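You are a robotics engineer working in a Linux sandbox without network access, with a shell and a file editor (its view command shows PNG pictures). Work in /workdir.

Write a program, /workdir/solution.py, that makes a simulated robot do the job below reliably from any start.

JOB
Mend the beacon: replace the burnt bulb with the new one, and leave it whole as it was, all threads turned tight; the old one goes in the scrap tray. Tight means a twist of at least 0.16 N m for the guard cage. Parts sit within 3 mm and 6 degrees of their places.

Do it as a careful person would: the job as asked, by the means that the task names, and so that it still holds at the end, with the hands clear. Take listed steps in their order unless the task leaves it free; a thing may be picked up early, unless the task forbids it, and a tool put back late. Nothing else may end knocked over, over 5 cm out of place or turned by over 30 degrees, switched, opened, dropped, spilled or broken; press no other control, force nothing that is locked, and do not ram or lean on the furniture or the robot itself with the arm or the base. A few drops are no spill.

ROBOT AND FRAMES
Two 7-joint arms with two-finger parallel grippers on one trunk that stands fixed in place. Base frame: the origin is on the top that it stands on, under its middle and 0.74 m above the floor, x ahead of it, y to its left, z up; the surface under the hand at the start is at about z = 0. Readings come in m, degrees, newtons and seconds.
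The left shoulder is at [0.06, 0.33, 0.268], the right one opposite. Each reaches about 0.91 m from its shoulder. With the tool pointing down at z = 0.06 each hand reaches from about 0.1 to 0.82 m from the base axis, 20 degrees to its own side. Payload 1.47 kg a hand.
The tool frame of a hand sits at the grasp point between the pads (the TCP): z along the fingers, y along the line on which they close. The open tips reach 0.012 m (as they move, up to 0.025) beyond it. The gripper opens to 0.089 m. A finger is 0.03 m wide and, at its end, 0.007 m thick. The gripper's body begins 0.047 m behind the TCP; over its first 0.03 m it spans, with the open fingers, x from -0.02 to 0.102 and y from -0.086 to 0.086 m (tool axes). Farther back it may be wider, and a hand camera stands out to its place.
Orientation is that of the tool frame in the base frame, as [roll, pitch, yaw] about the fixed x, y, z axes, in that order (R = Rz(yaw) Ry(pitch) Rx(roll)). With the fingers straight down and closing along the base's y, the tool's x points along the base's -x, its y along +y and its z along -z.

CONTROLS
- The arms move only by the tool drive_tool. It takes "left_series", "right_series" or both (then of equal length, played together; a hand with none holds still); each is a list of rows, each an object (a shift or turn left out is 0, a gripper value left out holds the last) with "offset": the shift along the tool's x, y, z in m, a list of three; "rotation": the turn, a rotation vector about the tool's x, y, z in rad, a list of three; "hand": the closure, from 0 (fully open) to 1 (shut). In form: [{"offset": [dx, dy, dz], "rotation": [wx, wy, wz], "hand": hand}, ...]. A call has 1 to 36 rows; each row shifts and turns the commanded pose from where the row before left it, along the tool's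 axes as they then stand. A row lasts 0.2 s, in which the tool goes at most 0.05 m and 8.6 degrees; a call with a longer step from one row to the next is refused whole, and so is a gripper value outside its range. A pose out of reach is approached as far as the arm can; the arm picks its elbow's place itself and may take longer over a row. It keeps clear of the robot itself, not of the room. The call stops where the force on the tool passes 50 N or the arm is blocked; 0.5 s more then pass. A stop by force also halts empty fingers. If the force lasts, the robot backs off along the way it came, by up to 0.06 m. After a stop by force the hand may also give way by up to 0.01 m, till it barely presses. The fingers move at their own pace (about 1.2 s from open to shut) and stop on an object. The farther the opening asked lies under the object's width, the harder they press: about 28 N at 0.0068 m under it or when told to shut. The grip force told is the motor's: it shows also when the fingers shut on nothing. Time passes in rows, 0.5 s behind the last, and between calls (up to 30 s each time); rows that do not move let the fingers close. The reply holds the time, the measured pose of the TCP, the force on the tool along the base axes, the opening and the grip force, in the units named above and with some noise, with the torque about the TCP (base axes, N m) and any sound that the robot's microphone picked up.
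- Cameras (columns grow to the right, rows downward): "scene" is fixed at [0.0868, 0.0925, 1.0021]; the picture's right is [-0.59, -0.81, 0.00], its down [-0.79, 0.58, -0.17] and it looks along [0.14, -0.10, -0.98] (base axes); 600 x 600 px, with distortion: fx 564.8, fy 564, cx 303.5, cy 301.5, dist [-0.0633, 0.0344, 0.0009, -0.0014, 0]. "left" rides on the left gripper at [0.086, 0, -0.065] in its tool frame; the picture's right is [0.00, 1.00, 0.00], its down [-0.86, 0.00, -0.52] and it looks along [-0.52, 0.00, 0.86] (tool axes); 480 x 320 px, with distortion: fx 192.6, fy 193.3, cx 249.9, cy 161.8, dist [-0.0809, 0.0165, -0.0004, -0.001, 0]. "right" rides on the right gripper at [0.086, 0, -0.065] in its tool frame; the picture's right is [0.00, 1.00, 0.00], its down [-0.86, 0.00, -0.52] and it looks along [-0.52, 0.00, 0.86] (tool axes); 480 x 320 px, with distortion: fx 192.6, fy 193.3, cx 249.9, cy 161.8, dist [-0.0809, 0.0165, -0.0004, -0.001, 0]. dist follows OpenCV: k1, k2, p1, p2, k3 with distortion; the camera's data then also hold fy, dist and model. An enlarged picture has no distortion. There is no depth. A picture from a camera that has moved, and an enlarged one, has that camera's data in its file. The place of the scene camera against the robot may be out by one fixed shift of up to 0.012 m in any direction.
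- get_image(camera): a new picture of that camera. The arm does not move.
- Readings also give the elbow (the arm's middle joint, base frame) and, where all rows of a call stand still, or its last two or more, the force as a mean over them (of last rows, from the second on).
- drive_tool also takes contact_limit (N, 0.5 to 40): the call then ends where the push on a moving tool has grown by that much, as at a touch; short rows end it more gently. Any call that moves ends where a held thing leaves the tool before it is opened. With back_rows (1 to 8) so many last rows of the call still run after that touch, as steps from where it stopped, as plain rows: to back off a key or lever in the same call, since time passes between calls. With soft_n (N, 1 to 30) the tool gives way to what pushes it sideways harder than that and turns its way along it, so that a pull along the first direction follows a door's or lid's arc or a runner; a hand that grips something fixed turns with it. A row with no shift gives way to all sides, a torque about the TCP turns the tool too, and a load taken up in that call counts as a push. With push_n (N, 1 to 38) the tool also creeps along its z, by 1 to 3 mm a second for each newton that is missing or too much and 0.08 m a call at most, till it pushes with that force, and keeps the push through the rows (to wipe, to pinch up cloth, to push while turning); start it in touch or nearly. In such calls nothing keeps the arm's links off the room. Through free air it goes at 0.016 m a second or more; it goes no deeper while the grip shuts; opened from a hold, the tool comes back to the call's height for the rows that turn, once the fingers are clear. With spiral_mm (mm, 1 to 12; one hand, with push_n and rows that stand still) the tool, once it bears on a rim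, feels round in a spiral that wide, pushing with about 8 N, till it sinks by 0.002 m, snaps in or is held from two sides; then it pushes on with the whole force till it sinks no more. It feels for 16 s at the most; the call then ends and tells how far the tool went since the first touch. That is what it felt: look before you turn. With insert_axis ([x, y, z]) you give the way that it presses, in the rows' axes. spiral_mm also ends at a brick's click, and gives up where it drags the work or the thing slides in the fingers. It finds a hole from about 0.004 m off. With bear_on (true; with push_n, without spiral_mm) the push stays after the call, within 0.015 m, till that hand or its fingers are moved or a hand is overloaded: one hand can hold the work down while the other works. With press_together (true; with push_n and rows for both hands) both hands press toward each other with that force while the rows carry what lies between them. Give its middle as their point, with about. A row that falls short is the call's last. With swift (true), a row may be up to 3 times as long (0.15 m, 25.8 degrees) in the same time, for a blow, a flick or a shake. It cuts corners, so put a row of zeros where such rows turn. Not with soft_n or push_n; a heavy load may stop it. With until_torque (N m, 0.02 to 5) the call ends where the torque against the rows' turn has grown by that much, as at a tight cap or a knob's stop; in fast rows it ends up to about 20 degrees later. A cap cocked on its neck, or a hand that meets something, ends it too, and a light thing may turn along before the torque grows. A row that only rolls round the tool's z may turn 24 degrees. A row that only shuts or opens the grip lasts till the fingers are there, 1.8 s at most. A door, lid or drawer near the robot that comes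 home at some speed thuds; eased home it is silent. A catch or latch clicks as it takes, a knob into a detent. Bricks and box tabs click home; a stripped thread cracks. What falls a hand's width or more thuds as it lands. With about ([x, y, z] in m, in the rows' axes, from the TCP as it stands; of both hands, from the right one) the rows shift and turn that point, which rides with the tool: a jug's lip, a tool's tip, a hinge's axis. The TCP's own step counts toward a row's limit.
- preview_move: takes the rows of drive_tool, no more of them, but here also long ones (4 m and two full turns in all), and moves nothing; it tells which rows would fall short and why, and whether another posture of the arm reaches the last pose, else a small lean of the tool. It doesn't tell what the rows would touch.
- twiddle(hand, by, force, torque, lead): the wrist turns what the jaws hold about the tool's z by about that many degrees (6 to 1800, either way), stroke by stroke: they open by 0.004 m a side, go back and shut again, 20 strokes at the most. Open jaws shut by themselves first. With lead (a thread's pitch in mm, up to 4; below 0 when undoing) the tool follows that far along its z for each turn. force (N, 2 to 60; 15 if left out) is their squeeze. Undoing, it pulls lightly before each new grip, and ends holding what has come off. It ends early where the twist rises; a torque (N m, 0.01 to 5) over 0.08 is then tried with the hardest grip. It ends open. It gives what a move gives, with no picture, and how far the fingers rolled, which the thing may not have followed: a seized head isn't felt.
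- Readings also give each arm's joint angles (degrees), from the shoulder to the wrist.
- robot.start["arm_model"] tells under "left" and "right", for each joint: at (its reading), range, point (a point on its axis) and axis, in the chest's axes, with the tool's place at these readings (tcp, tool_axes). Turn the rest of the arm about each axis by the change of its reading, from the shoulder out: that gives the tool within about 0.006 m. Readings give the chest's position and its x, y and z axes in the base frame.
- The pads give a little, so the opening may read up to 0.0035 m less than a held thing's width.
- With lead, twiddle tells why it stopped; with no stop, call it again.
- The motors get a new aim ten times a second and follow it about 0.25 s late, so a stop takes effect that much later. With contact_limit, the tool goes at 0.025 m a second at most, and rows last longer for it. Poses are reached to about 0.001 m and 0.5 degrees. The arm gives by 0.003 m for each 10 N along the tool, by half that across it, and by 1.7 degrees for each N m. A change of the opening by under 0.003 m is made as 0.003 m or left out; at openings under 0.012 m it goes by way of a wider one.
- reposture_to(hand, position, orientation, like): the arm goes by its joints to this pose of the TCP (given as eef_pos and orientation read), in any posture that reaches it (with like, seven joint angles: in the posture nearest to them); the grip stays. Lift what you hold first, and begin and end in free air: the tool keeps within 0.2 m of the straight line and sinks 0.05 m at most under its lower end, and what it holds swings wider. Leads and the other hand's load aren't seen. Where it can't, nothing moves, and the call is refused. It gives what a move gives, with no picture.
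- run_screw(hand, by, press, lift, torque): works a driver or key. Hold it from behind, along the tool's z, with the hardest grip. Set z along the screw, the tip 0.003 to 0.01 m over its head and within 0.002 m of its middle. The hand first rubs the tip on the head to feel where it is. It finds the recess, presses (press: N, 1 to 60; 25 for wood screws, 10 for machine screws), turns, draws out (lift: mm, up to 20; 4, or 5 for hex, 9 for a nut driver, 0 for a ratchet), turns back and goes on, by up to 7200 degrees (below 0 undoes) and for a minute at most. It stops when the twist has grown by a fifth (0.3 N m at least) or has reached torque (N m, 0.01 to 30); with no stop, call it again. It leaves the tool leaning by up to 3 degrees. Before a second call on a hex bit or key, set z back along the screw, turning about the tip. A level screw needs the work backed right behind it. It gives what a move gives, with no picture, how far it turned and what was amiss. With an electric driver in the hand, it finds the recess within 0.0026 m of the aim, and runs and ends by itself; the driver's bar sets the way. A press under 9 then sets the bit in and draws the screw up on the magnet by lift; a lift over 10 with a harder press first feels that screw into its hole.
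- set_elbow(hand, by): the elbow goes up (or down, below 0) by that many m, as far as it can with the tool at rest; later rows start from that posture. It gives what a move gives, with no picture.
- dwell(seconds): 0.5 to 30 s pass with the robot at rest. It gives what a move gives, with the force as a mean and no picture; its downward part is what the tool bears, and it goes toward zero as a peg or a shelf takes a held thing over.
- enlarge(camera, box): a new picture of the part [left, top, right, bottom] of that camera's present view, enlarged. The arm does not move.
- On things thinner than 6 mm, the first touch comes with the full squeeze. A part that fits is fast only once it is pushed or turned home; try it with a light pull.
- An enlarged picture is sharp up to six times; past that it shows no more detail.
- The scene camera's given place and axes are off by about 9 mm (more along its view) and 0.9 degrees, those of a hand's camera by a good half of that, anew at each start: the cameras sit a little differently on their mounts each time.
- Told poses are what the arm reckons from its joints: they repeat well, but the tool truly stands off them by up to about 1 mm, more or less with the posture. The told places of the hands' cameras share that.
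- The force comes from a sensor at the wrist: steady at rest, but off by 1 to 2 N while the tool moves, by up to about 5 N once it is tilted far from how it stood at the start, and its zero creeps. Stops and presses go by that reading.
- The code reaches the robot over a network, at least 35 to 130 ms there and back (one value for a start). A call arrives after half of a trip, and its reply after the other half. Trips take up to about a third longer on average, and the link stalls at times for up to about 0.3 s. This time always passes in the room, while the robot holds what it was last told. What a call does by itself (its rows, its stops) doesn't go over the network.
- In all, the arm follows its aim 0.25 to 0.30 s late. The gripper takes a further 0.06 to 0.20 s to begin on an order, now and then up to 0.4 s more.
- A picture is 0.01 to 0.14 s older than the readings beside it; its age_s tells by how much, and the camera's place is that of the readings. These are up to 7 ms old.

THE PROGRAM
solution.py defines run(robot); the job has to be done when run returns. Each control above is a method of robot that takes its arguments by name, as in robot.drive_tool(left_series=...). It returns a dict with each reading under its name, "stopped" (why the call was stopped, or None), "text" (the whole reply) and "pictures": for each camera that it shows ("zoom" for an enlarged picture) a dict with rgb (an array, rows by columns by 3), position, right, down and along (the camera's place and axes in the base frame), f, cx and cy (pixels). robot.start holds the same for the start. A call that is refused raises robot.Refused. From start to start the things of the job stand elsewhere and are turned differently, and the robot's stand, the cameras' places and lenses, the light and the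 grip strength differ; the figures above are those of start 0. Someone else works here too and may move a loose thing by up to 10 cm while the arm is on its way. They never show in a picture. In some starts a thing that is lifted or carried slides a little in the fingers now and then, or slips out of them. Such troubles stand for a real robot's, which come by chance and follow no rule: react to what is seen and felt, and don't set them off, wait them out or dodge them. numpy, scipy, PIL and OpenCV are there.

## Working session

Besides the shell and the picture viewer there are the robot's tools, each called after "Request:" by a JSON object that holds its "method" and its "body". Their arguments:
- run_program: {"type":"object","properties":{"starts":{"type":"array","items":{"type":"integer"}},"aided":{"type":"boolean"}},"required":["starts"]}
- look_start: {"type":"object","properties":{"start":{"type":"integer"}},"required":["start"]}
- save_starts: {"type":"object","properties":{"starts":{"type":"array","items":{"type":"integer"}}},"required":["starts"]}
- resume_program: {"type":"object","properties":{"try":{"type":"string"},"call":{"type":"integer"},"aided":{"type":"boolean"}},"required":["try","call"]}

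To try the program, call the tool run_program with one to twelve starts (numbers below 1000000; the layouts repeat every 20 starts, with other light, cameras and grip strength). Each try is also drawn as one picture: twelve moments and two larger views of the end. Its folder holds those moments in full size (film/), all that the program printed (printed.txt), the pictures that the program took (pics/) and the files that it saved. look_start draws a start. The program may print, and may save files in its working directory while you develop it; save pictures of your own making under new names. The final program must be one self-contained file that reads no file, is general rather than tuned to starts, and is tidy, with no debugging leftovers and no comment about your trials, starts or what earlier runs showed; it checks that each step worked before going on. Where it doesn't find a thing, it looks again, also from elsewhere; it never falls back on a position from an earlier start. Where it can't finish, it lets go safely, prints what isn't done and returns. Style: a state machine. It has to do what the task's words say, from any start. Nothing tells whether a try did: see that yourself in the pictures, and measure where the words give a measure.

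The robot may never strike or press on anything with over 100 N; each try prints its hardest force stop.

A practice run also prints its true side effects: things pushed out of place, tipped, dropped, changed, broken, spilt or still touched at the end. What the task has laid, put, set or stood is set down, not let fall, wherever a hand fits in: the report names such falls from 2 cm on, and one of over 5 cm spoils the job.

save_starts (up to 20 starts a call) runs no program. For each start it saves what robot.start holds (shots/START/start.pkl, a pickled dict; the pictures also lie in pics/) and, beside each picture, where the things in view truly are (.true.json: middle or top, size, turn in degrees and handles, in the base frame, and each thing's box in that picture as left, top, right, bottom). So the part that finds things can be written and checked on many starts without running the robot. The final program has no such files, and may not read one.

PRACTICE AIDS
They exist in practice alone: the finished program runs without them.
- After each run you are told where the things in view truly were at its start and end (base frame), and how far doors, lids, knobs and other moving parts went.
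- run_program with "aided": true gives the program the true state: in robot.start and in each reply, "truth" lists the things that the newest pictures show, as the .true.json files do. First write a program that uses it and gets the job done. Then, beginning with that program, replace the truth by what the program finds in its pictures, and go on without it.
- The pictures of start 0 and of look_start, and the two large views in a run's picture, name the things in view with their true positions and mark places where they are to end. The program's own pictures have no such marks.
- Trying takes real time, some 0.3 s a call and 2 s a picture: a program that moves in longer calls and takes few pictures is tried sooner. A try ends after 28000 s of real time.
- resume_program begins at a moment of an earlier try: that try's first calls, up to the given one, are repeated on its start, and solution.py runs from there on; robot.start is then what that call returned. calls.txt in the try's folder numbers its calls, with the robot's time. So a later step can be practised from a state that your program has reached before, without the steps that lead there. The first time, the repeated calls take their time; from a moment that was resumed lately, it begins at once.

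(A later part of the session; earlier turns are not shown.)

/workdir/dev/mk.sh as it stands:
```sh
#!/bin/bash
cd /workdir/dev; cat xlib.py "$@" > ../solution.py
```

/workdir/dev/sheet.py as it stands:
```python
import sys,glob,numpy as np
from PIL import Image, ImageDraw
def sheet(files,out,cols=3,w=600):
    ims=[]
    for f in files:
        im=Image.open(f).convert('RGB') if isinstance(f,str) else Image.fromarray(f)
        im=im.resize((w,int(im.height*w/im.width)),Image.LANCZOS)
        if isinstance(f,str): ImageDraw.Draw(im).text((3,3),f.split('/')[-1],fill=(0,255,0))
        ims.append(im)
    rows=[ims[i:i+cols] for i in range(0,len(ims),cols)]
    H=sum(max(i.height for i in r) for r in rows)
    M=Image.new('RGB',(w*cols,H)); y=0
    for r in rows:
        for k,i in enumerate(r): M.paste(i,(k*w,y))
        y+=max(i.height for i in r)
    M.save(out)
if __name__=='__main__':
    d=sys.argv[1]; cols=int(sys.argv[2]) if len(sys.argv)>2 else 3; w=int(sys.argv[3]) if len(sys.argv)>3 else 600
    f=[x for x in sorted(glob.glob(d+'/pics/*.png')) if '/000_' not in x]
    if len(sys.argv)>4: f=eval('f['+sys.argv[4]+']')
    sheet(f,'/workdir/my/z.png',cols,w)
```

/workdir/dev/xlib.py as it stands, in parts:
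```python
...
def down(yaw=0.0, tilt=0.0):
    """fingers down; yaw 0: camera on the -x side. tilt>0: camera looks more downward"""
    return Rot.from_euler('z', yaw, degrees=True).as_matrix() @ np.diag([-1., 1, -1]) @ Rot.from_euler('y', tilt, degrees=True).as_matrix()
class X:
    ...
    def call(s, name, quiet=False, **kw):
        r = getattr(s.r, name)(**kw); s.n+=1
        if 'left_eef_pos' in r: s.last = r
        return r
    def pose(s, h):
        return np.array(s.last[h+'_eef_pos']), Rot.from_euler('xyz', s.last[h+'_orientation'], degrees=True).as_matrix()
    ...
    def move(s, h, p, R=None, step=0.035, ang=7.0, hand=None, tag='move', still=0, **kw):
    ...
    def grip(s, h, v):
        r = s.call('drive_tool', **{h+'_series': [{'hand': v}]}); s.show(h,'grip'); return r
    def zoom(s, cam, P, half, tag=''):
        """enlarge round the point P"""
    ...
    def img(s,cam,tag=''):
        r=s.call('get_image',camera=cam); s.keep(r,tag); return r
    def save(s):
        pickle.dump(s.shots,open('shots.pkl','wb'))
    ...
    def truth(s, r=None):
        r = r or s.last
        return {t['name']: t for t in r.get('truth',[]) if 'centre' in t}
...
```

```bash
cd /workdir/dev && cat > e10.py <<'EOF'
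def run(robot):
    x=X(robot); h='left'
    try: job(x,h)
    finally: x.save()
def job(x,h):
    T=x.truth(); K=dict(T)
    x.cmd={k:(x.pose(k)[0],down(0)) for k in ('left','right')}
    show=x.show; x.show=lambda *a:None
    yaw=[0.0]
    def go(p,y=None,**kw):
        y=yaw[0] if y is None else y
        if abs(y-yaw[0])>100:
            x.roll(h,-(y-yaw[0])); 
        r=x.move(h,p,down(y),**kw); yaw[0]=y
        if 'out of reach' in r['text']: show(h,'REACH')
        return r
    def roll(d,**kw):
        r=x.roll(h,d,**kw); 
        if r['stopped']:
            R=x.pose(h)[1]; m=np.degrees(np.arctan2(-R[1,0],-R[0,0])); yaw[0]=yaw[0]-d/2+((m-(yaw[0]-d/2)+180)%360-180)
        else: yaw[0]-=d
        return r
    def see(P,half,tag):
        r=x.zoom(h,P,half,tag); t=x.truth(r)
        return t
    def info(t,n): 
        return (t[n]['centre'],t[n]['yaw'],t[n]['tilt']) if n in t else None
    def held(n,tag):
        p=x.pose(h)[0]; t=see(p-[0,0,0.025],0.055,tag+' '+n)
        if n not in t: t=x.truth(x.img(h,'lost'))
        print(tag,n,x.last['t'],'w',x.last[h+'_gripper_width'],x.last[h+'_grip_force'],'rel',n in t and (np.round(np.array(t[n]['centre'])-p,4).tolist(),t[n]['tilt']),'at',p)
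        return t.get(n)
    def chk(r,tag):
        ex=[l for l in r['text'].split('\n') if 'sound' in l or 'thud' in l or 'heard' in l]
        if (r['stopped'] and 'force on the tool changed' not in r['stopped']) or ex: print('  !!',tag,r['t'],r['stopped'],ex,r[h+'_eef_pos'],r[h+'_gripper_width'])
        return r
    c=np.array(K['guard cage']['centre'][:2])
    x.move('right',[0.30,-0.45,0.35],down(0))
    x.move(h,[0.36,0.10,0.36],down(0,20)); t=x.truth(x.img(h,'over')); K.update(t)
    x.img('scene','scene')
    for y in (0,90,180,270):
        go([*c,0.20],y); see([*c,0.04],0.105,'calib')
    go([*c,0.20],0,hand=0.4)
    P={'guard cage':dict(op=0.4,cl=0.75,tcp=0.108,z=0.058,up=0.085,H=0.096),'beacon dome':dict(op=0.2,cl=0.53,tcp=0.064,z=0.058,up=0.075,H=0.074),
       'holding collar':dict(op=0.3,cl=0.64,tcp=0.037,z=0.062,up=0.068,H=0.026),'burnt bulb':dict(op=0.5,cl=0.86,tcp=0.054,z=0.058,up=0.04,H=0.058),'bulb':dict(op=0.5,cl=0.86,tcp=0.054,z=0.058,up=0.04,H=0.058)}
    go([*c,0.166],0,step=0.01,contact_limit=8)
    for k in range(8):
        x.grip(h,0.75); roll(-240,per=12,dz=-0.00133)
        if k>=4:
            p=x.cmd[h][0]; r=go(p+[0,0,0.006],step=0.001,contact_limit=5)
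            if not r['stopped']: break
            go(p)
        x.grip(h,0.5); roll(240)
    print('free after',k,x.last['t'])
    lf=K.get('leaflet'); spots=[]
    def free(q):
        b=np.array(K['bulb']['centre'][:2])
        if np.linalg.norm(q-b)<0.11 or any(np.linalg.norm(q-s)<0.105 for s in spots): return False
        if np.linalg.norm(q-c)<0.16 or np.linalg.norm(q-[0.06,0.33])<0.25 or q[1]<c[1]: return False
        if lf:
            a=np.radians(lf['yaw']); d=q-lf['centre'][:2]; u=d@[np.cos(a),np.sin(a)]; v=d@[-np.sin(a),np.cos(a)]
            if abs(u)<0.21+0.07 and abs(v)<0.097+0.06: return False
        return True
    G=[np.array([a,b]) for a in np.arange(0.2,0.5,0.01) for b in np.arange(-0.05,0.6,0.01)]
    def setdown(n,q,z):
        chk(go([*q,x.cmd[h][0][2]]),'carry'); t=held(n,'carried')
        if x.last[h+'_gripper_width']<0.0888*(1-P[n]['cl'])+0.002: print('LOST'); x.img(h,'lost'); x.img('scene','lost'); return False
        chk(go([*q,z+P[n]['tcp']+0.02]),'lower'); r=chk(go([*q,z+P[n]['tcp']-0.006],step=0.002,contact_limit=3),'touch')
        x.grip(h,P[n]['op']); go([*q,z+P[n]['H']+0.06]); t=see([*q,z+P[n]['H']/2],0.06,'stands '+n); print('down',n,q,r[h+'_eef_pos'][2],info(t,n)); K.update(t)
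        return True
    for n in ('guard cage','beacon dome','holding collar','burnt bulb'):
        p=P[n]; zt=p['z']+p['tcp']
        if n!='guard cage':
            go([*x.cmd[h][0][:2],0.2]); go([*c,0.2],0,hand=p['op']); go([*c,p['z']+p['H']+0.05]); see([*c,0.08],0.05,'onbase '+n)
            go([*c,zt],step=0.01,contact_limit=5); x.grip(h,p['cl'])
        chk(go([*c,zt+p['up']+0.006],step=0.01,contact_limit=12),'lift'); chk(go(x.cmd[h][0],0),'turn'); held(n,'lifted')
        if n=='burnt bulb':
            q=np.array(K['scrap tray']['centre'][:2]); z=0.004
        else:
            q=min((g for g in G if free(g)),key=lambda g:np.linalg.norm(g-c)); spots.append(q); z=0
        if not setdown(n,q,z): return
    for n in ('bulb','holding collar','beacon dome','guard cage'):
        p=P[n]; zt=p['z']+p['tcp']
        go([*x.cmd[h][0][:2],0.2])
        for k in range(4):
            q=np.array(K[n]['centre'][:2]); y=0
            if n=='bulb':
                want=np.degrees(np.arctan2(*(c-q)[::-1]))+180
                if q[0]<0.22: want=np.degrees(np.arctan2(q[1]-0.33,q[0]-0.06))+90+(0 if q[1]<0.15 else 30) 
                else: want=0
                y=K[n]['yaw']+90+60*np.round((want+25-K[n]['yaw']-90)/60)
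            go([*q,0.2],y,hand=p['op']); go([*q,p['H']+0.06]); t=see([*q,p['H']/2],0.06,'look '+n)
            if n not in t: go([*q,0.25]); t=x.truth(x.img(h,'search'))
            if n not in t: t=x.truth(x.img('scene','search'))
            K.update(t)
            if np.linalg.norm(np.array(K[n]['centre'][:2])-q)<0.002: break
            print('MOVED',n,q,info(K,n)); go([*q,0.2])
        q=np.array(K[n]['centre'][:2])
        r=go([*q,p['tcp']],step=0.01,contact_limit=5); x.grip(h,p['cl'])
        chk(go([*q,max(0.2,zt+p['up']+0.006)]),'lift'); held(n,'lifted')
        chk(go([*c,x.cmd[h][0][2]],0),'carry'); chk(go([*c,zt+p['up']]),'carry'); t=held(n,'carried')
        if x.last[h+'_gripper_width']<0.0888*(1-P[n]['cl'])+0.002: print('LOST'); x.img(h,'lost'); x.img('scene','lost'); return
        off=np.array(t['centre'])-x.pose(h)[0]; q=c-off[:2]*0.7; zt=p['z']+p['H']/2-off[2]+(0.006 if n=='guard cage' else 0)
        if n=='guard cage': go([*q,x.cmd[h][0][2]],240)
        go([*q,x.cmd[h][0][2]])
        for k in range(4):
            r=chk(go([*x.cmd[h][0][:2],zt-0.005],step=0.003,contact_limit=3),'insert'); e=r[h+'_eef_pos'][2]-zt
            print('  insert',n,round(e,4),r[h+'_wrist_force'])
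            if e<0.002: break
            r=x.call('drive_tool',left_series=[{}]*3,push_n=5,spiral_mm=4); show(h,'  spiral'); x.cmd[h]=x.pose(h)
            if r[h+'_eef_pos'][2]-zt<0.002: break
        if n!='guard cage':
            x.grip(h,p['op']); go([*c,p['z']+p['H']+0.05]); t=see([*c,0.08],0.05,'onbase '+n); print('in',n,info(t,n))
    for k in range(8):
        r=roll(240,per=12,push_n=4,until_torque=0.15)
        x.cmd[h]=(np.array([*x.cmd[h][0][:2],x.pose(h)[0][2]]),x.cmd[h][1])
        if r['stopped']: x.cmd[h]=x.pose(h); break
        x.grip(h,0.5); roll(-240); x.grip(h,0.75)
    tq=[]
    for k in range(10):
        r=roll(3); tq.append(r[h+'_wrist_torque'][2])
        if tq[-1]>=0.26: break
    print('torque',tq); x.grip(h,0.3); go([*c,0.22]); t=see([*c,0.08],0.07,'end'); print(info(t,'guard cage'))
EOF
./mk.sh e10.py
```

```text
(no output)
```

Request:
{"method": "run_program", "body": {"starts": [1,2], "aided": true}}

```text
start 1: the program ran to its end; ended at 336 s after 181 calls; force stops 0; side effects: none; picture: runs/013_start1/film.png
truly, at the start (base frame, m): bulb middle [0.281, 0.296, 0.029], turned -77.0 degrees; beacon dome middle [0.29, 0.05, 0.095], turned -90.0 degrees; guard cage middle [0.29, 0.05, 0.106], turned -90.0 degrees; scrap tray top [0.3, -0.18, 0.004], turned -90.0 degrees; leaflet middle [0.56, -0.029, 0.133], turned -79.0 degrees; scrap tray middle [0.3, -0.18, 0.015], turned -90.0 degrees
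truly, at the end (base frame, m): bulb middle [0.29, 0.049, 0.087], turned -90.0 degrees; beacon dome middle [0.289, 0.05, 0.095], turned -85.0 degrees; guard cage middle [0.29, 0.05, 0.106], turned 34.0 degrees; burnt bulb middle [0.299, -0.181, 0.033], turned -90.0 degrees; scrap tray top [0.3, -0.18, 0.004], turned -90.0 degrees; leaflet middle [0.56, -0.029, 0.133], turned -79.0 degrees; scrap tray middle [0.3, -0.18, 0.015], turned -90.0 degrees
90.0, 0)
lifted holding collar 124.4 w 0.0409 27.5 rel ([0.0001, -0.0001, -0.0239], 0) at [0.2899 0.0501 0.1739]
carried holding collar 126.9 w 0.0409 27.4 rel ([0.0007, -0.0001, -0.0241], 0) at [0.3903 0.3301 0.1731]
down holding collar [0.39 0.33] 0.0367 ([0.391, 0.329, 0.013], -90.0, 0)
lifted burnt bulb 145.4 w 0.0215 24.5 rel ([0.0002, -0.0002, -0.0257], 0) at [0.2898 0.0502 0.1587]
carried burnt bulb 147.5 w 0.0215 24.1 rel ([-0.001, -0.0002, -0.0259], 0) at [ 0.299  -0.1808  0.1579]
down burnt bulb [ 0.3  -0.18] 0.0589 ([0.299, -0.181, 0.033], -90.0, 0)
lifted bulb 166.2 w 0.0215 22.7 rel ([0.001, 0.0001, -0.0242], 0) at [0.281  0.2959 0.1992]
carried bulb 171.0 w 0.0215 22.4 rel ([0.0, -0.0003, -0.024], 0) at [0.29   0.0493 0.152 ]
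  insert bulb 0.0001 [-0.4, 0.3, 0.8]
in bulb ([0.29, 0.049, 0.087], -90.0, 0)
lifted holding collar 190.0 w 0.0409 22.8 rel ([0.0009, -0.0004, -0.0227], 0) at [0.3901 0.3284 0.1987]
carried holding collar 193.4 w 0.0409 23.4 rel ([-0.0001, -0.0003, -0.023], 0) at [0.2901 0.0493 0.167 ]
  insert holding collar 0.0004 [-0.1, -0.2, 0.9]
in holding collar ([0.29, 0.049, 0.075], -90.0, 0)
lifted beacon dome 212.5 w 0.0508 22.8 rel ([0.0, -0.0005, -0.0255], 0) at [0.45   0.2375 0.2025]
carried beacon dome 215.6 w 0.0508 23.3 rel ([0.0001, 0.0002, -0.0258], 0) at [0.2899 0.0498 0.1968]
  insert beacon dome 0.0114 [-0.1, -0.2, -0.7]
[139]   spiral t=240.1 p=[0.2861, 0.0507, 0.1224] o=[-180.0, 1.0, -179.6] F=[7.3, -5.6, 3.8] T=[-0.3, -0.24, 0.0] w=0.0508 g=23.1 j7=-121.7 stop= ['the left tool went since the first touch: [-0.004, 0.0013, 0.0017]']
in beacon dome ([0.29, 0.05, 0.095], -92.0, 0)
lifted guard cage 251.8 w 0.0317 24.4 rel ([0.0046, 0.0002, -0.0572], 0) at [0.3474 0.2018 0.2532]
carried guard cage 254.3 w 0.0317 23.8 rel ([0.0045, 0.0, -0.0577], 0) at [0.2875 0.052  0.2457]
  insert guard cage 0.0568 [0.6, -0.3, -1.0]
[158]   spiral t=269.6 p=[0.2859, 0.0509, 0.177] o=[-179.4, -0.6, 60.0] F=[0.2, -0.2, 1.1] T=[0.01, -0.02, 0.01] w=0.0317 g=24.1 j7=106.2 stop=stopped in row 3 (left hand): it sank and bears again, or is held from two sides; the comm ['the left tool went since the first touch: [0.0002, -0.0009, -0.0479]']
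  insert guard cage 0.0073 [0.2, -0.1, 0.9]
[160]   spiral t=287.8 p=[0.2927, 0.0537, 0.1699] o=[-179.6, -0.3, 61.7] F=[0.7, 6.6, 5.1] T=[0.01, -0.1, -0.04] w=0.0314 g=23.7 j7=106.6 stop= ['the left tool went since the first touch: [0.0068, 0.0029, -0.0069]']
torque [0.3]
([0.29, 0.05, 0.106], 34.0, 0)

start 2: the program ran to its end; ended at 314 s after 187 calls; force stops 0; side effects: none; picture: runs/013_start2/film.png
truly, at the start (base frame, m): bulb middle [0.175, 0.163, 0.029], turned 152.0 degrees; beacon dome middle [0.29, 0.1, 0.095], turned -90.0 degrees; guard cage middle [0.29, 0.1, 0.106], turned -90.0 degrees; scrap tray top [0.3, -0.13, 0.004], turned -90.0 degrees; scrap tray middle [0.3, -0.13, 0.015], turned -90.0 degrees; leaflet middle [0.521, 0.143, 0.133], turned -100.0 degrees
truly, at the end (base frame, m): bulb middle [0.29, 0.1, 0.087], turned 90.0 degrees; beacon dome middle [0.291, 0.1, 0.095], turned -90.0 degrees; guard cage middle [0.29, 0.1, 0.106], turned 27.0 degrees; burnt bulb middle [0.299, -0.131, 0.033], turned -90.0 degrees; scrap tray top [0.3, -0.13, 0.004], turned -90.0 degrees; leaflet middle [0.521, 0.143, 0.133], turned -100.0 degrees; scrap tray middle [0.3, -0.13, 0.015], turned -90.0 degrees
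1]
carried guard cage 84.5 w 0.0316 24.2 rel ([-0.0003, 0.0007, -0.0649], 0) at [0.3003 0.2603 0.2609]
down guard cage [0.3  0.26] 0.1126 ([0.301, 0.26, 0.048], 147.0, 0)
lifted beacon dome 104.2 w 0.0507 24.2 rel ([0.0, 0.0001, -0.0272], 0) at [0.29   0.0999 0.2032]
carried beacon dome 107.2 w 0.0507 23.9 rel ([-0.0001, 0.0001, -0.0269], 0) at [0.3911 0.3189 0.2029]
down beacon dome [0.39 0.32] 0.064 ([0.391, 0.319, 0.037], -90.0, 0)
lifted holding collar 127.7 w 0.0409 27.3 rel ([-0.001, 0.0004, -0.0239], 0) at [0.291  0.1006 0.1729]
carried holding collar 130.3 w 0.0409 27.9 rel ([-0.0009, 0.0005, -0.0237], 0) at [0.3109 0.3905 0.1727]
down holding collar [0.31 0.39] 0.0366 ([0.31, 0.391, 0.013], -90.0, 0)
lifted burnt bulb 151.3 w 0.0216 23.8 rel ([-0.0007, 0.0002, -0.0255], 0) at [0.2907 0.0998 0.1585]
carried burnt bulb 154.2 w 0.0216 24.6 rel ([-0.0015, 0.0001, -0.0246], 0) at [ 0.3005 -0.1301  0.1586]
down burnt bulb [ 0.3  -0.13] 0.0582 ([0.299, -0.131, 0.033], -90.0, 0)
lifted bulb 173.1 w 0.0216 22.7 rel ([0.0001, 0.001, -0.0254], 0) at [0.1749 0.163  0.2004]
carried bulb 176.7 w 0.0216 22.5 rel ([0.0, 0.0003, -0.026], 0) at [0.29   0.0997 0.152 ]
  insert bulb -0.0005 [0.2, 0.3, 0.2]
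in bulb ([0.29, 0.099, 0.087], 90.0, 0)
lifted holding collar 194.9 w 0.0409 22.8 rel ([-0.0001, 0.0, -0.0239], 0) at [0.3111 0.391  0.1999]
carried holding collar 198.3 w 0.0409 22.8 rel ([-0.0004, -0.0001, -0.0237], 0) at [0.2904 0.1001 0.1667]
  insert holding collar -0.0001 [0.3, 0.5, 0.2]
in holding collar ([0.291, 0.1, 0.075], -85.0, 0)
lifted beacon dome 219.3 w 0.0507 24.9 rel ([-0.0013, 0.0, -0.0271], 0) at [0.3923 0.319  0.2031]
carried beacon dome 222.3 w 0.0507 24.0 rel ([-0.0007, 0.0005, -0.0276], 0) at [0.2907 0.0995 0.1976]
  insert beacon dome -0.0003 [0.4, 0.2, 0.1]
in beacon dome ([0.291, 0.1, 0.095], -90.0, 0)
lifted guard cage 241.0 w 0.0316 23.9 rel ([-0.0015, 0.0001, -0.0591], 0) at [0.3015 0.2599 0.2561]
carried guard cage 243.5 w 0.0316 23.9 rel ([-0.0014, 0.0001, -0.0595], 0) at [0.2904 0.0999 0.2505]
  insert guard cage 0.0061 [0.8, 0.3, -0.2]
[157]   spiral t=257.9 p=[0.2897, 0.0989, 0.1717] o=[-179.9, 0.0, 60.0] F=[0.5, 0.2, -0.3] T=[0.03, 0.1, -0.04] w=0.0316 g=24.4 j7=103.8 stop=stopped in row 3 (left hand): it sank and bears again, or is held from two sides; the comm ['the left tool went since the first touch: [-0.003, -0.0005, -0.0057]']
torque [0.21, 0.22, 0.23, 0.22, 0.2, 0.19, 0.18, 0.16, 0.25, 0.32]
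([0.29, 0.1, 0.106], 27.0, 0)
```

```bash
cd /workdir; for d in $(ls -d runs/* | tail -2); do echo $d; head -c -1000 $d/printed.txt; done
```

```text
runs/013_start1
free after 4 72.2
lifted guard cage 79.8 w 0.0317 24.8 rel ([-0.0006, -0.0003, -0.0626], 1) at [0.2896 0.0503 0.2616]
carried guard cage 81.7 w 0.0317 25.2 rel ([0.0002, -0.0003, -0.0629], 1) at [0.3508 0.2003 0.2609]
down guard cage [0.35 0.2 ] 0.1111 ([0.35, 0.2, 0.048], 151.0, 0)
lifted beacon dome 102.7 w 0.0508 23.1 rel ([-0.0003, -0.0001, -0.0276], 0) at [0.2903 0.0501 0.2036]
carried beacon dome 105.0 w 0.0508 22.7 rel ([0.0004, -0.0011, -0.027], 0) at [0.4506 0.2411 0.203 ]
down beacon dome [0.45 0.24] 0.0647 ([0.45, 0.238, 0.037], -90.0, 0)
lifted holding collar 124.4 w 0.0409 27.5 rel ([0.0001, -0.0001, -0.0239], 0) at [0.2899 0.0501 0.1739]
carried holding collar 126.9 w 0.0409 27.4 rel ([0.0007, -0.0001, -0.0241], 0) at [0.3903 0.3301 0.1731]
down holding collar [0.39 0.33] 0.0367 ([0.391, 0.329, 0.013], -90.0, 0)
lifted burnt bulb 145.4 w 0.0215 24.5 rel ([0.0002, -0.0002, -0.0257], 0) at [0.2898 0.0502 0.1587]
carried burnt bulb 147.5 w 0.0215 24.1 rel ([-0.001, -0.0002, -0.0259], 0) at [ 0.299  -0.1808  0.1579]
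down burnt bulb [ 0.3  -0.18] 0.0589 ([0.299, -0.181, 0.033], -90.0, 0)
lifted bulb 166.2 w 0.0215 22.7 rel ([0.001, 0.0001, -0.0242], 0) at [0.281  0.2959 0.1992]
carried bulb 171.0 w 0.0215 22.4 rel ([0.0, -0.0003, -0.024], 0) at [0.29   0.0493 0.152 ]
  insert bulb 0.0001 [-0.4, 0.3, 0.8]
in bulb ([0.29, 0.049, 0.087], -90.0, 0)
lifted holding collar 190.0 w 0.0409 22.8 rel ([0.0009, -0.0004, -0.0227], 0) at [0.3901 0.3284 0.1987]
carried holding collar 193.4 w 0.0409 23.4 rel ([-0.0001, -0.0003, -0.023], 0) at [0.2901 0.0493 0.167 ]
  insert holding collar 0.0004 [-0.1, -0.2, 0.9]
in holding collar ([0.29, 0.049, 0.075], -90.0, 0)
lifted beacon dome 212.5 w 0.0508 22.8 rel ([0.0, -0.0005, -0.0255], 0) at [0.45   0.2375 0.2025]
carried beacon dome 215.6 w 0.0508 23.3 rel ([0.0001, 0.0002, -0.0258], 0) at [0.2899 0.0498 0.1968]
  insert beacon dome 0.0114 [-0.1, -0.2, -0.7]
[139]   spiral t=240.1 p=[0.2861, 0.0507, 0.1224] o=[-180.0, 1.0, -179.6] F=[7.3, -5.6, 3.8] T=[-0.3, -0.24, 0.0] w=runs/013_start2
free after 4 75.0
lifted guard cage 82.6 w 0.0316 24.4 rel ([0.0, 0.0003, -0.0621], 0) at [0.29   0.0997 0.2611]
carried guard cage 84.5 w 0.0316 24.2 rel ([-0.0003, 0.0007, -0.0649], 0) at [0.3003 0.2603 0.2609]
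down guard cage [0.3  0.26] 0.1126 ([0.301, 0.26, 0.048], 147.0, 0)
lifted beacon dome 104.2 w 0.0507 24.2 rel ([0.0, 0.0001, -0.0272], 0) at [0.29   0.0999 0.2032]
carried beacon dome 107.2 w 0.0507 23.9 rel ([-0.0001, 0.0001, -0.0269], 0) at [0.3911 0.3189 0.2029]
down beacon dome [0.39 0.32] 0.064 ([0.391, 0.319, 0.037], -90.0, 0)
lifted holding collar 127.7 w 0.0409 27.3 rel ([-0.001, 0.0004, -0.0239], 0) at [0.291  0.1006 0.1729]
carried holding collar 130.3 w 0.0409 27.9 rel ([-0.0009, 0.0005, -0.0237], 0) at [0.3109 0.3905 0.1727]
down holding collar [0.31 0.39] 0.0366 ([0.31, 0.391, 0.013], -90.0, 0)
lifted burnt bulb 151.3 w 0.0216 23.8 rel ([-0.0007, 0.0002, -0.0255], 0) at [0.2907 0.0998 0.1585]
carried burnt bulb 154.2 w 0.0216 24.6 rel ([-0.0015, 0.0001, -0.0246], 0) at [ 0.3005 -0.1301  0.1586]
down burnt bulb [ 0.3  -0.13] 0.0582 ([0.299, -0.131, 0.033], -90.0, 0)
lifted bulb 173.1 w 0.0216 22.7 rel ([0.0001, 0.001, -0.0254], 0) at [0.1749 0.163  0.2004]
carried bulb 176.7 w 0.0216 22.5 rel ([0.0, 0.0003, -0.026], 0) at [0.29   0.0997 0.152 ]
  insert bulb -0.0005 [0.2, 0.3, 0.2]
in bulb ([0.29, 0.099, 0.087], 90.0, 0)
lifted holding collar 194.9 w 0.0409 22.8 rel ([-0.0001, 0.0, -0.0239], 0) at [0.3111 0.391  0.1999]
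carried holding collar 198.3 w 0.0409 22.8 rel ([-0.0004, -0.0001, -0.0237], 0) at [0.2904 0.1001 0.1667]
  insert holding collar -0.0001 [0.3, 
```

```bash
cd /workdir/dev && python3 - <<'EOF'
s=open('e10.py').read()
s=s.replace("def run(robot):","import builtins\n_L=open('log.txt','w')\ndef print(*a):\n    builtins.print(*a,file=_L,flush=True)\ndef run(robot):")
s=s.replace("""            r=x.call('drive_tool',left_series=[{}]*3,push_n=5,spiral_mm=4); show(h,'  spiral'); x.cmd[h]=x.pose(h)
            if r[h+'_eef_pos'][2]-zt<0.002: break
""","""            zc=x.cmd[h][0][2]; go([*x.cmd[h][0][:2],zc+0.003]); a=k*2.1; rr=0.0012*(1+k//3)
            go([q[0]+rr*np.cos(a),q[1]+rr*np.sin(a),zc+0.003])
""").replace("""        for k in range(4):
            r=chk(go([*x.cmd""","""        for k in range(12):
            r=chk(go([*x.cmd""")
s=s.replace("if n=='guard cage': go([*q,x.cmd[h][0][2]],240)","if n=='guard cage': go([*c,x.cmd[h][0][2]],240); t=held(n,'turned'); q=c-(np.array(t['centre'])-x.pose(h)[0])[:2]*0.7")
open('e10.py','w').write(s)
EOF
./mk.sh e10.py; ls ../runs/013_start1
```

```text
calls.txt
film
film.png
pics
printed.txt
shots.pkl
solution.py
```

Request:
{"method": "run_program", "body": {"starts": [3,4,5,6,7,8,9,10,11,12], "aided": true}}

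```text
start 3: the program ran to its end; ended at 339 s after 217 calls; force stops 0; side effects: none; picture: runs/014_start3/film.png
truly, at the start (base frame, m): bulb middle [0.405, -0.032, 0.029], turned 116.0 degrees; beacon dome middle [0.29, -0.05, 0.095], turned -90.0 degrees; guard cage middle [0.29, -0.05, 0.106], turned -90.0 degrees; scrap tray top [0.3, -0.28, 0.004], turned -90.0 degrees; scrap tray middle [0.3, -0.28, 0.015], turned -90.0 degrees; leaflet middle [0.623, -0.122, 0.133], turned -85.0 degrees
truly, at the end (base frame, m): bulb middle [0.29, -0.05, 0.087], turned 90.0 degrees; beacon dome middle [0.29, -0.051, 0.095], turned -91.0 degrees; guard cage middle [0.29, -0.05, 0.106], turned -171.0 degrees; burnt bulb middle [0.298, -0.28, 0.033], turned -90.0 degrees; scrap tray top [0.3, -0.28, 0.004], turned -90.0 degrees; scrap tray middle [0.3, -0.28, 0.015], turned -90.0 degrees; leaflet middle [0.623, -0.122, 0.133], turned -85.0 degrees

start 4: the program ran to its end; ended at 190 s after 123 calls; force stops 0; side effects: none; picture: runs/014_start4/film.png
truly, at the start (base frame, m): bulb middle [0.241, 0.221, 0.029], turned -78.0 degrees; beacon dome middle [0.34, 0.15, 0.095], turned -90.0 degrees; guard cage middle [0.34, 0.15, 0.106], turned -90.0 degrees; scrap tray top [0.35, -0.08, 0.004], turned -90.0 degrees; scrap tray middle [0.35, -0.08, 0.015], turned -90.0 degrees; leaflet middle [0.599, 0.175, 0.133], turned -77.0 degrees
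truly, at the end (base frame, m): bulb middle [0.34, 0.15, 0.087], turned -90.0 degrees; holding collar middle [0.492, 0.448, 0.013], turned -82.0 degrees; beacon dome middle [0.299, 0.411, 0.037], turned -90.0 degrees; guard cage middle [0.339, 0.311, 0.048], turned 150.0 degrees; burnt bulb middle [0.349, -0.08, 0.033], turned -90.0 degrees; scrap tray top [0.35, -0.08, 0.004], turned -90.0 degrees; leaflet middle [0.599, 0.175, 0.133], turned -77.0 degrees; scrap tray middle [0.35, -0.08, 0.015], turned -90.0 degrees

start 5: the program ran to its end; ended at 168 s after 106 calls; force stops 0; side effects: none; picture: runs/014_start5/film.png
truly, at the start (base frame, m): bulb middle [0.46, 0.185, 0.029], turned -139.0 degrees; beacon dome middle [0.34, 0.15, 0.095], turned -90.0 degrees; guard cage middle [0.34, 0.15, 0.106], turned -90.0 degrees; scrap tray top [0.35, -0.08, 0.004], turned -90.0 degrees; scrap tray middle [0.35, -0.08, 0.015], turned -90.0 degrees; leaflet middle [0.633, 0.18, 0.133], turned -94.0 degrees
truly, at the end (base frame, m): bulb middle [0.297, 0.023, 0.015], turned 177.0 degrees; holding collar middle [0.402, 0.4, 0.013], turned -90.0 degrees; beacon dome middle [0.45, 0.299, 0.037], turned -90.0 degrees; guard cage middle [0.34, 0.31, 0.048], turned 146.0 degrees; burnt bulb middle [0.348, -0.083, 0.033], turned -89.0 degrees; scrap tray top [0.35, -0.085, 0.004], turned -88.0 degrees; scrap tray middle [0.35, -0.085, 0.015], turned -88.0 degrees; leaflet middle [0.633, 0.18, 0.133], turned -94.0 degrees

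start 6: the program ran to its end; ended at 255 s after 181 calls; force stops 0; side effects: none; picture: runs/014_start6/film.png
truly, at the start (base frame, m): bulb middle [0.258, 0.187, 0.029], turned 70.0 degrees; beacon dome middle [0.29, 0.0, 0.095], turned -90.0 degrees; guard cage middle [0.29, 0.0, 0.106], turned -90.0 degrees; scrap tray top [0.3, -0.23, 0.004], turned -90.0 degrees; leaflet middle [0.588, -0.1, 0.133], turned -75.0 degrees; scrap tray middle [0.3, -0.23, 0.015], turned -90.0 degrees
truly, at the end (base frame, m): bulb middle [0.29, -0.001, 0.087], turned -30.0 degrees; holding collar middle [0.29, -0.001, 0.075], turned -74.0 degrees; beacon dome middle [0.47, 0.199, 0.037], turned -91.0 degrees; guard cage middle [0.371, 0.14, 0.048], turned 143.0 degrees; burnt bulb middle [0.299, -0.23, 0.033], turned -90.0 degrees; scrap tray top [0.3, -0.23, 0.004], turned -90.0 degrees; scrap tray middle [0.3, -0.23, 0.015], turned -90.0 degrees; leaflet middle [0.588, -0.1, 0.133], turned -75.0 degrees

start 7: the program ran to its end; ended at 317 s after 185 calls; force stops 0; side effects: none; picture: runs/014_start7/film.png
truly, at the start (base frame, m): bulb middle [0.18, 0.124, 0.029], turned -97.0 degrees; beacon dome middle [0.29, 0.0, 0.095], turned -90.0 degrees; guard cage middle [0.29, 0.0, 0.106], turned -90.0 degrees; scrap tray top [0.3, -0.23, 0.004], turned -90.0 degrees; scrap tray middle [0.3, -0.23, 0.015], turned -90.0 degrees; leaflet middle [0.581, 0.05, 0.133], turned -102.0 degrees
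truly, at the end (base frame, m): bulb middle [0.29, 0.0, 0.087], turned -150.0 degrees; beacon dome middle [0.29, 0.0, 0.095], turned -90.0 degrees; guard cage middle [0.29, 0.0, 0.106], turned 25.0 degrees; burnt bulb middle [0.299, -0.23, 0.033], turned -90.0 degrees; scrap tray top [0.3, -0.23, 0.004], turned -90.0 degrees; scrap tray middle [0.3, -0.23, 0.015], turned -90.0 degrees; leaflet middle [0.581, 0.05, 0.133], turned -102.0 degrees

start 8: the program ran to its end; ended at 240 s after 154 calls; force stops 0; side effects: none; picture: runs/014_start8/film.png
truly, at the start (base frame, m): bulb middle [0.292, 0.124, 0.029], turned -24.0 degrees; beacon dome middle [0.29, -0.05, 0.095], turned -90.0 degrees; guard cage middle [0.29, -0.05, 0.106], turned -90.0 degrees; scrap tray top [0.3, -0.28, 0.004], turned -90.0 degrees; scrap tray middle [0.3, -0.28, 0.015], turned -90.0 degrees; leaflet middle [0.551, -0.103, 0.133], turned -78.0 degrees
truly, at the end (base frame, m): beacon dome middle [0.289, -0.05, 0.095], turned -90.0 degrees; guard cage middle [0.404, 0.16, 0.048], turned 145.0 degrees; burnt bulb middle [0.299, -0.28, 0.033], turned -90.0 degrees; scrap tray top [0.3, -0.28, 0.004], turned -90.0 degrees; leaflet middle [0.551, -0.103, 0.133], turned -78.0 degrees; scrap tray middle [0.3, -0.28, 0.015], turned -90.0 degrees

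start 9: the program ran to its end; ended at 87 s after 42 calls; force stops 0; side effects: none; picture: runs/014_start9/film.png
truly, at the start (base frame, m): bulb middle [0.134, 0.002, 0.029], turned 58.0 degrees; beacon dome middle [0.29, -0.05, 0.095], turned -90.0 degrees; guard cage middle [0.29, -0.05, 0.106], turned -90.0 degrees; scrap tray top [0.3, -0.28, 0.004], turned -90.0 degrees; leaflet middle [0.539, -0.031, 0.133], turned -94.0 degrees; scrap tray middle [0.3, -0.28, 0.015], turned -90.0 degrees
truly, at the end (base frame, m): bulb middle [0.134, 0.002, 0.029], turned 58.0 degrees; beacon dome middle [0.289, -0.05, 0.095], turned -90.0 degrees; guard cage middle [0.259, 0.115, 0.03], turned 102.0 degrees; scrap tray top [0.3, -0.28, 0.004], turned -90.0 degrees; leaflet middle [0.539, -0.031, 0.133], turned -94.0 degrees; scrap tray middle [0.3, -0.28, 0.015], turned -90.0 degrees

start 10: the program ran to its end; ended at 84 s after 42 calls; force stops 0; side effects: none; picture: runs/014_start10/film.png
truly, at the start (base frame, m): bulb middle [0.188, 0.041, 0.029], turned 149.0 degrees; beacon dome middle [0.34, 0.05, 0.095], turned -90.0 degrees; guard cage middle [0.34, 0.05, 0.106], turned -90.0 degrees; scrap tray top [0.35, -0.18, 0.004], turned -90.0 degrees; scrap tray middle [0.35, -0.18, 0.015], turned -90.0 degrees; leaflet middle [0.606, 0.032, 0.133], turned -108.0 degrees
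truly, at the end (base frame, m): bulb middle [0.188, 0.041, 0.029], turned 149.0 degrees; beacon dome middle [0.34, 0.05, 0.095], turned -90.0 degrees; guard cage middle [0.34, 0.05, 0.112], turned 29.0 degrees; scrap tray top [0.35, -0.18, 0.004], turned -90.0 degrees; leaflet middle [0.606, 0.032, 0.133], turned -108.0 degrees; scrap tray middle [0.35, -0.18, 0.015], turned -90.0 degrees

start 11: the program ran to its end; ended at 292 s after 179 calls; force stops 0; side effects: none; picture: runs/014_start11/film.png
truly, at the start (base frame, m): bulb middle [0.223, 0.144, 0.029], turned 124.0 degrees; beacon dome middle [0.34, 0.05, 0.095], turned -90.0 degrees; guard cage middle [0.34, 0.05, 0.106], turned -90.0 degrees; scrap tray top [0.35, -0.18, 0.004], turned -90.0 degrees; leaflet middle [0.613, -0.042, 0.133], turned -106.0 degrees; scrap tray middle [0.35, -0.18, 0.015], turned -90.0 degrees
truly, at the end (base frame, m): bulb middle [0.34, 0.05, 0.087], turned 90.0 degrees; beacon dome middle [0.34, 0.05, 0.095], turned -87.0 degrees; guard cage middle [0.34, 0.05, 0.106], turned 25.0 degrees; burnt bulb middle [0.35, -0.18, 0.033], turned -90.0 degrees; scrap tray top [0.35, -0.18, 0.004], turned -90.0 degrees; leaflet middle [0.613, -0.042, 0.133], turned -106.0 degrees; scrap tray middle [0.35, -0.18, 0.015], turned -90.0 degrees

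start 12: the program ran to its end; ended at 101 s after 58 calls; force stops 0; side effects: none; picture: runs/014_start12/film.png
truly, at the start (base frame, m): bulb middle [0.19, 0.141, 0.029], turned 59.0 degrees; beacon dome middle [0.34, 0.15, 0.095], turned -90.0 degrees; guard cage middle [0.34, 0.15, 0.106], turned -90.0 degrees; scrap tray top [0.35, -0.08, 0.004], turned -90.0 degrees; leaflet middle [0.538, 0.286, 0.133], turned -92.0 degrees; scrap tray middle [0.35, -0.08, 0.015], turned -90.0 degrees
truly, at the end (base frame, m): bulb middle [0.19, 0.141, 0.029], turned 59.0 degrees; beacon dome middle [0.34, 0.151, 0.095], turned -87.0 degrees; guard cage middle [0.339, 0.31, 0.048], turned 149.0 degrees; scrap tray top [0.35, -0.08, 0.004], turned -90.0 degrees; leaflet middle [0.538, 0.286, 0.133], turned -92.0 degrees
```

```bash
cd /workdir; ls runs/014_start3; for d in runs/014*; do echo $d; grep -h -E '!!|LOST|MOVED|REACH|torque' $(find $d -name log.txt) | cut -c1-260; done
```

```text
calls.txt
film
film.png
log.txt
pics
printed.txt
shots.pkl
solution.py
runs/014_start10
  !! lift 77.9 stopped in row 4 (left hand): the held thing left the tool; the commanded pose is now the measured one [] [0.3405, 0.0497, 0.2158] 0.022
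LOST
runs/014_start11
torque [0.25, 0.27]
runs/014_start12
[7] REACH t=8.5 p=[0.3399, 0.1502, 0.1996] o=[179.9, 0.0, -168.0] F=[0.1, 0.0, 0.0] T=[0.01, 0.01, 0.0] w=0.0888 g=0.1 j7=175.4 stop= ["left hand out of reach, approached as far as the arm can: row 3 (row 3: the arm would meet the robot's body; short by 0.0 m 
[9] REACH t=9.3 p=[0.3399, 0.1501, 0.1996] o=[179.9, 0.0, -168.1] F=[0.0, 0.0, 0.0] T=[0.01, -0.01, 0.01] w=0.0888 g=0.1 j7=175.4 stop= ["left hand out of reach, approached as far as the arm can: row 1 (row 1: the arm would meet the robot's body; short by 0.0 
  !! lift 97.6 stopped in row 5 (left hand): the held thing left the tool; the commanded pose is now the measured one [] [0.3396, 0.1499, 0.1583] 0.042
LOST
runs/014_start3
torque [0.27]
runs/014_start4
[7] REACH t=10.3 p=[0.34, 0.1491, 0.2003] o=[-179.9, 0.2, -168.5] F=[-0.3, 0.3, -0.5] T=[-0.04, -0.04, -0.01] w=0.0888 g=0.1 j7=175.0 stop= ["left hand out of reach, approached as far as the arm can: row 3 (row 3: the arm would meet the robot's body; short by 
[9] REACH t=11.1 p=[0.34, 0.1491, 0.2002] o=[-179.9, 0.2, -168.5] F=[-0.1, 0.1, -0.4] T=[0.0, -0.02, 0.0] w=0.0888 g=0.1 j7=175.0 stop= ["left hand out of reach, approached as far as the arm can: row 1 (row 1: the arm would meet the robot's body; short by 0.0 
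LOST
runs/014_start5
  !! carry 167.3 stopped in row 2 (left hand): the held thing left the tool; the commanded pose is now the measured one [] [0.3397, 0.1493, 0.1769] 0.0127
LOST
runs/014_start6
MOVED bulb [0.258 0.187] ([0.234, 0.212, 0.031], 71.0, 5)
MOVED bulb [0.234 0.212] ([0.196, 0.25, 0.029], 64.0, 0)
[106] REACH t=171.5 p=[0.1983, 0.2497, 0.07] o=[179.9, 0.1, -86.4] F=[0.1, 0.0, 0.3] T=[0.01, 0.03, -0.01] w=0.0448 g=0.1 j7=-7.5 stop= ['left hand out of reach, approached as far as the arm can: row 6 (row 6: joint 2, 4 at its end (1 is at the shoulder); shor
  !! lift 251.8 stopped in row 4 (left hand): the held thing left the tool; the commanded pose is now the measured one ['heard: thud'] [0.4708, 0.1786, 0.2006] 0.0422
LOST
runs/014_start7
torque [0.24, 0.27]
runs/014_start8
  !! lift 236.9 stopped in row 4 (left hand): the held thing left the tool; the commanded pose is now the measured one [] [0.4017, 0.1601, 0.2131] 0.0226
LOST
runs/014_start9
LOST
```

```bash
cd /workdir && for s in 4 5 6 8 9 10 12; do d=runs/014_start$s; echo == $s; tail -5 $d/log.txt | cut -c1-200; done; echo; grep -h -E '^(lifted|carried|turned)' runs/014_start{3,7,11,6,8}/log.txt | awk '{printf "%s%s %s %s %s %s %s| ", substr($1,1,1),$2,$(NF-9),$(NF-8),$(NF-7),$(NF-6),$(NF-5)} NR%4==0{print ""}' | tr -d '[]()' | head -0
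python3 - <<'EOF'
import glob,sys
sys.path.insert(0,'/workdir/dev')
from sheet import sheet
f=[]
for s in (4,5,6,8,9,10,12):
    f+=sorted(glob.glob(f'/workdir/runs/014_start{s}/pics/*left.png'))[-1:]
sheet(f,'/workdir/my/z.png',4,480)
EOF
```

```text
== 4
  insert bulb 0.0005 [-0.3, -0.2, 0.3]
in bulb ([0.34, 0.15, 0.087], -90.0, 0)
lifted holding collar 185.3 w 0.0316 0.1 rel ([0.083, 0.0265, -0.1874], 0) at [0.409  0.4215 0.2004]
carried holding collar 189.8 w 0.0316 0.1 rel ([0.1522, 0.2982, -0.1542], 0) at [0.3398 0.1498 0.1672]
LOST
== 5
down burnt bulb [ 0.35 -0.08] 0.0585 ([0.349, -0.08, 0.033], -90.0, 0)
lifted bulb 165.1 w 0.0216 10.8 rel ([0.0008, 0.0014, -0.0498], 2) at [0.4602 0.1836 0.2008]
  !! carry 167.3 stopped in row 2 (left hand): the held thing left the tool; the commanded pose is now the measured one [] [0.3397, 0.1493, 0.1769] 0.0127
carried bulb 167.3 w 0.0127 0.1 rel ([-0.0347, -0.1243, -0.1579], 92) at [0.3397 0.1493 0.1769]
LOST
== 6
in holding collar ([0.29, -0.001, 0.075], -74.0, 0)
  !! lift 251.8 stopped in row 4 (left hand): the held thing left the tool; the commanded pose is now the measured one ['heard: thud'] [0.4708, 0.1786, 0.2006] 0.0422
lifted beacon dome 251.8 w 0.0422 0.0 rel ([-0.0008, 0.0044, -0.1566], 23) at [0.4708 0.1786 0.2006]
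carried beacon dome 254.8 w 0.0422 0.1 rel ([0.1784, 0.2008, -0.1613], 0) at [ 0.2916 -0.0018  0.1983]
LOST
== 8
in beacon dome ([0.289, -0.05, 0.095], -90.0, 0)
  !! lift 236.9 stopped in row 4 (left hand): the held thing left the tool; the commanded pose is now the measured one [] [0.4017, 0.1601, 0.2131] 0.0226
lifted guard cage 236.9 w 0.0226 0.1 rel ([0.0023, -0.0001, -0.1651], 0) at [0.4017 0.1601 0.2131]
carried guard cage 240.0 w 0.0226 0.0 rel ([0.1141, 0.2095, -0.2032], 0) at [ 0.2899 -0.0495  0.2512]
LOST
== 9
free after 4 76.3
lifted guard cage 84.2 w 0.0218 0.2 rel ([-0.0295, 0.1297, -0.2239], 92) at [ 0.2905 -0.0497  0.2569]
carried guard cage 86.0 w 0.0218 0.0 rel ([-0.031, 0.0046, -0.2266], 96) at [0.29   0.1104 0.2566]
LOST
== 10
free after 4 76.1
  !! lift 77.9 stopped in row 4 (left hand): the held thing left the tool; the commanded pose is now the measured one [] [0.3405, 0.0497, 0.2158] 0.022
lifted guard cage 81.8 w 0.022 0.0 rel ([-0.0004, 0.0003, -0.104], 0) at [0.3404 0.0497 0.216 ]
carried guard cage 83.5 w 0.022 0.1 rel ([0.0004, -0.1607, -0.1026], 0) at [0.3396 0.2107 0.2146]
LOST
== 12
down guard cage [0.34 0.31] 0.1107 ([0.339, 0.31, 0.048], 149.0, 0)
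  !! lift 97.6 stopped in row 5 (left hand): the held thing left the tool; the commanded pose is now the measured one [] [0.3396, 0.1499, 0.1583] 0.042
lifted beacon dome 98.4 w 0.042 0.1 rel ([0.0003, 0.0013, -0.0631], 0) at [0.3397 0.1497 0.1581]
carried beacon dome 100.8 w 0.042 0.1 rel ([0.0412, -0.2591, -0.0613], 0) at [0.2988 0.4101 0.1563]
LOST
```

View /workdir/my/z.png

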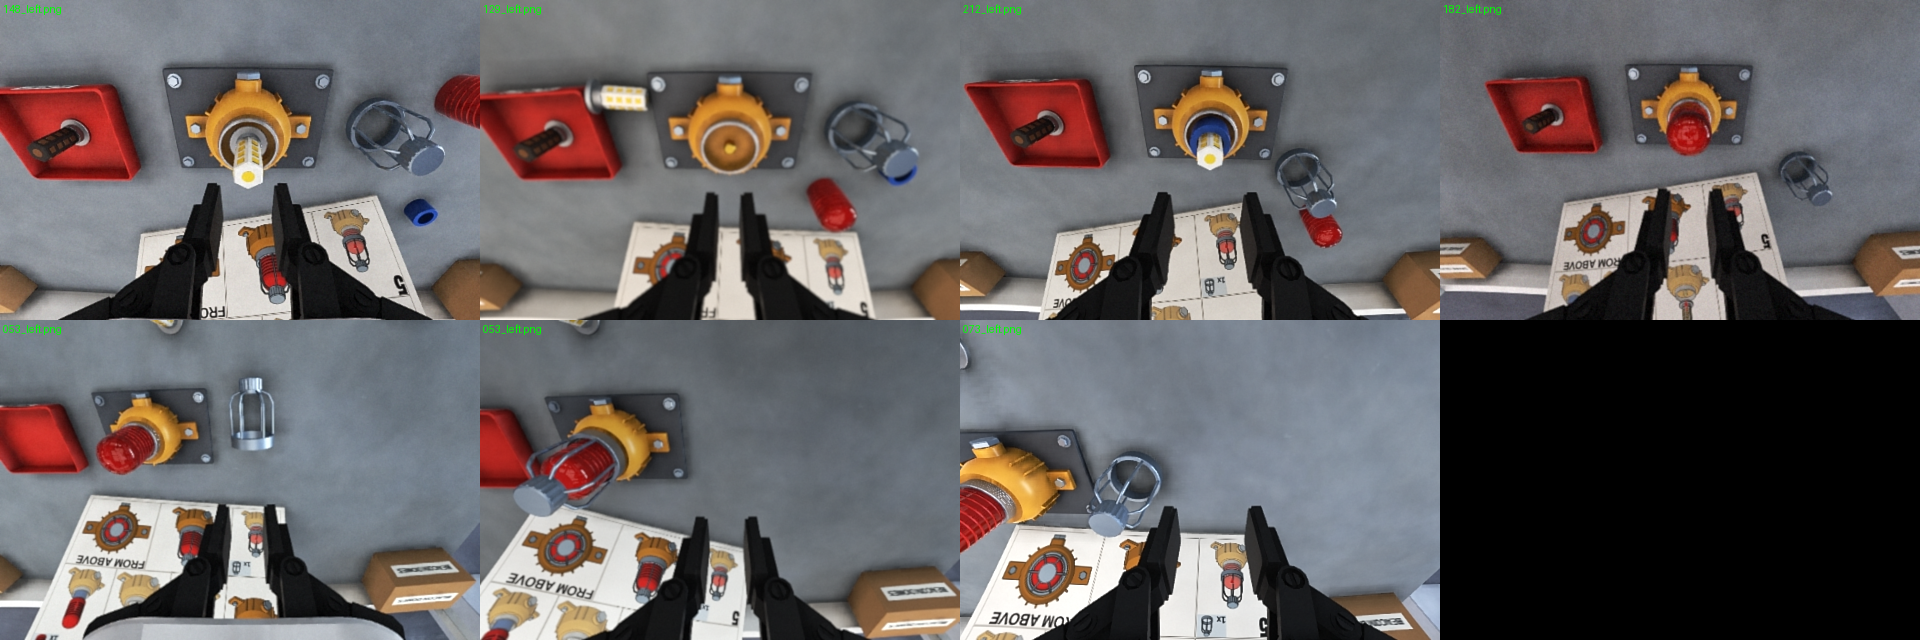

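```bash
cd /workdir && python3 - <<'EOF'
import glob,sys,pickle,numpy as np
sys.path.insert(0,'/workdir/dev')
from sheet import sheet
f=[]
for d in ('013_start1','014_start3','014_start7','014_start11'):
    S=pickle.load(open(f'runs/{d}/shots.pkl','rb'))
    if d.endswith('t1'): print([(s['tag'],list(s['pics'].values())[0]['rgb'].shape[:2],list(s['pics'].values())[0]['f']) for s in S][:12])
    for tag in ('over','calib','look guard cage','carried guard cage','carried bulb'):
        s=[s for s in S if s['tag']==tag][-1 if tag!='calib' else 1]
        f.append(list(s['pics'].values())[0]['rgb'])
sheet(f,'/workdir/my/z.png',5,400)
EOF
```

```text
[('over', (320, 480), 192.6), ('scene', (600, 600), 746.1), ('calib', (320, 480), 341.8), ('calib', (320, 480), 340.4), ('calib', (320, 480), 338.8), ('calib', (320, 480), 338.8), ('lifted guard cage', (320, 480), 330.7), ('carried guard cage', (320, 480), 330.7), ('stands guard cage', (320, 480), 495.2), ('onbase beacon dome', (320, 480), 587.4), ('lifted beacon dome', (320, 480), 330.7), ('carried beacon dome', (320, 480), 330.7)]
```

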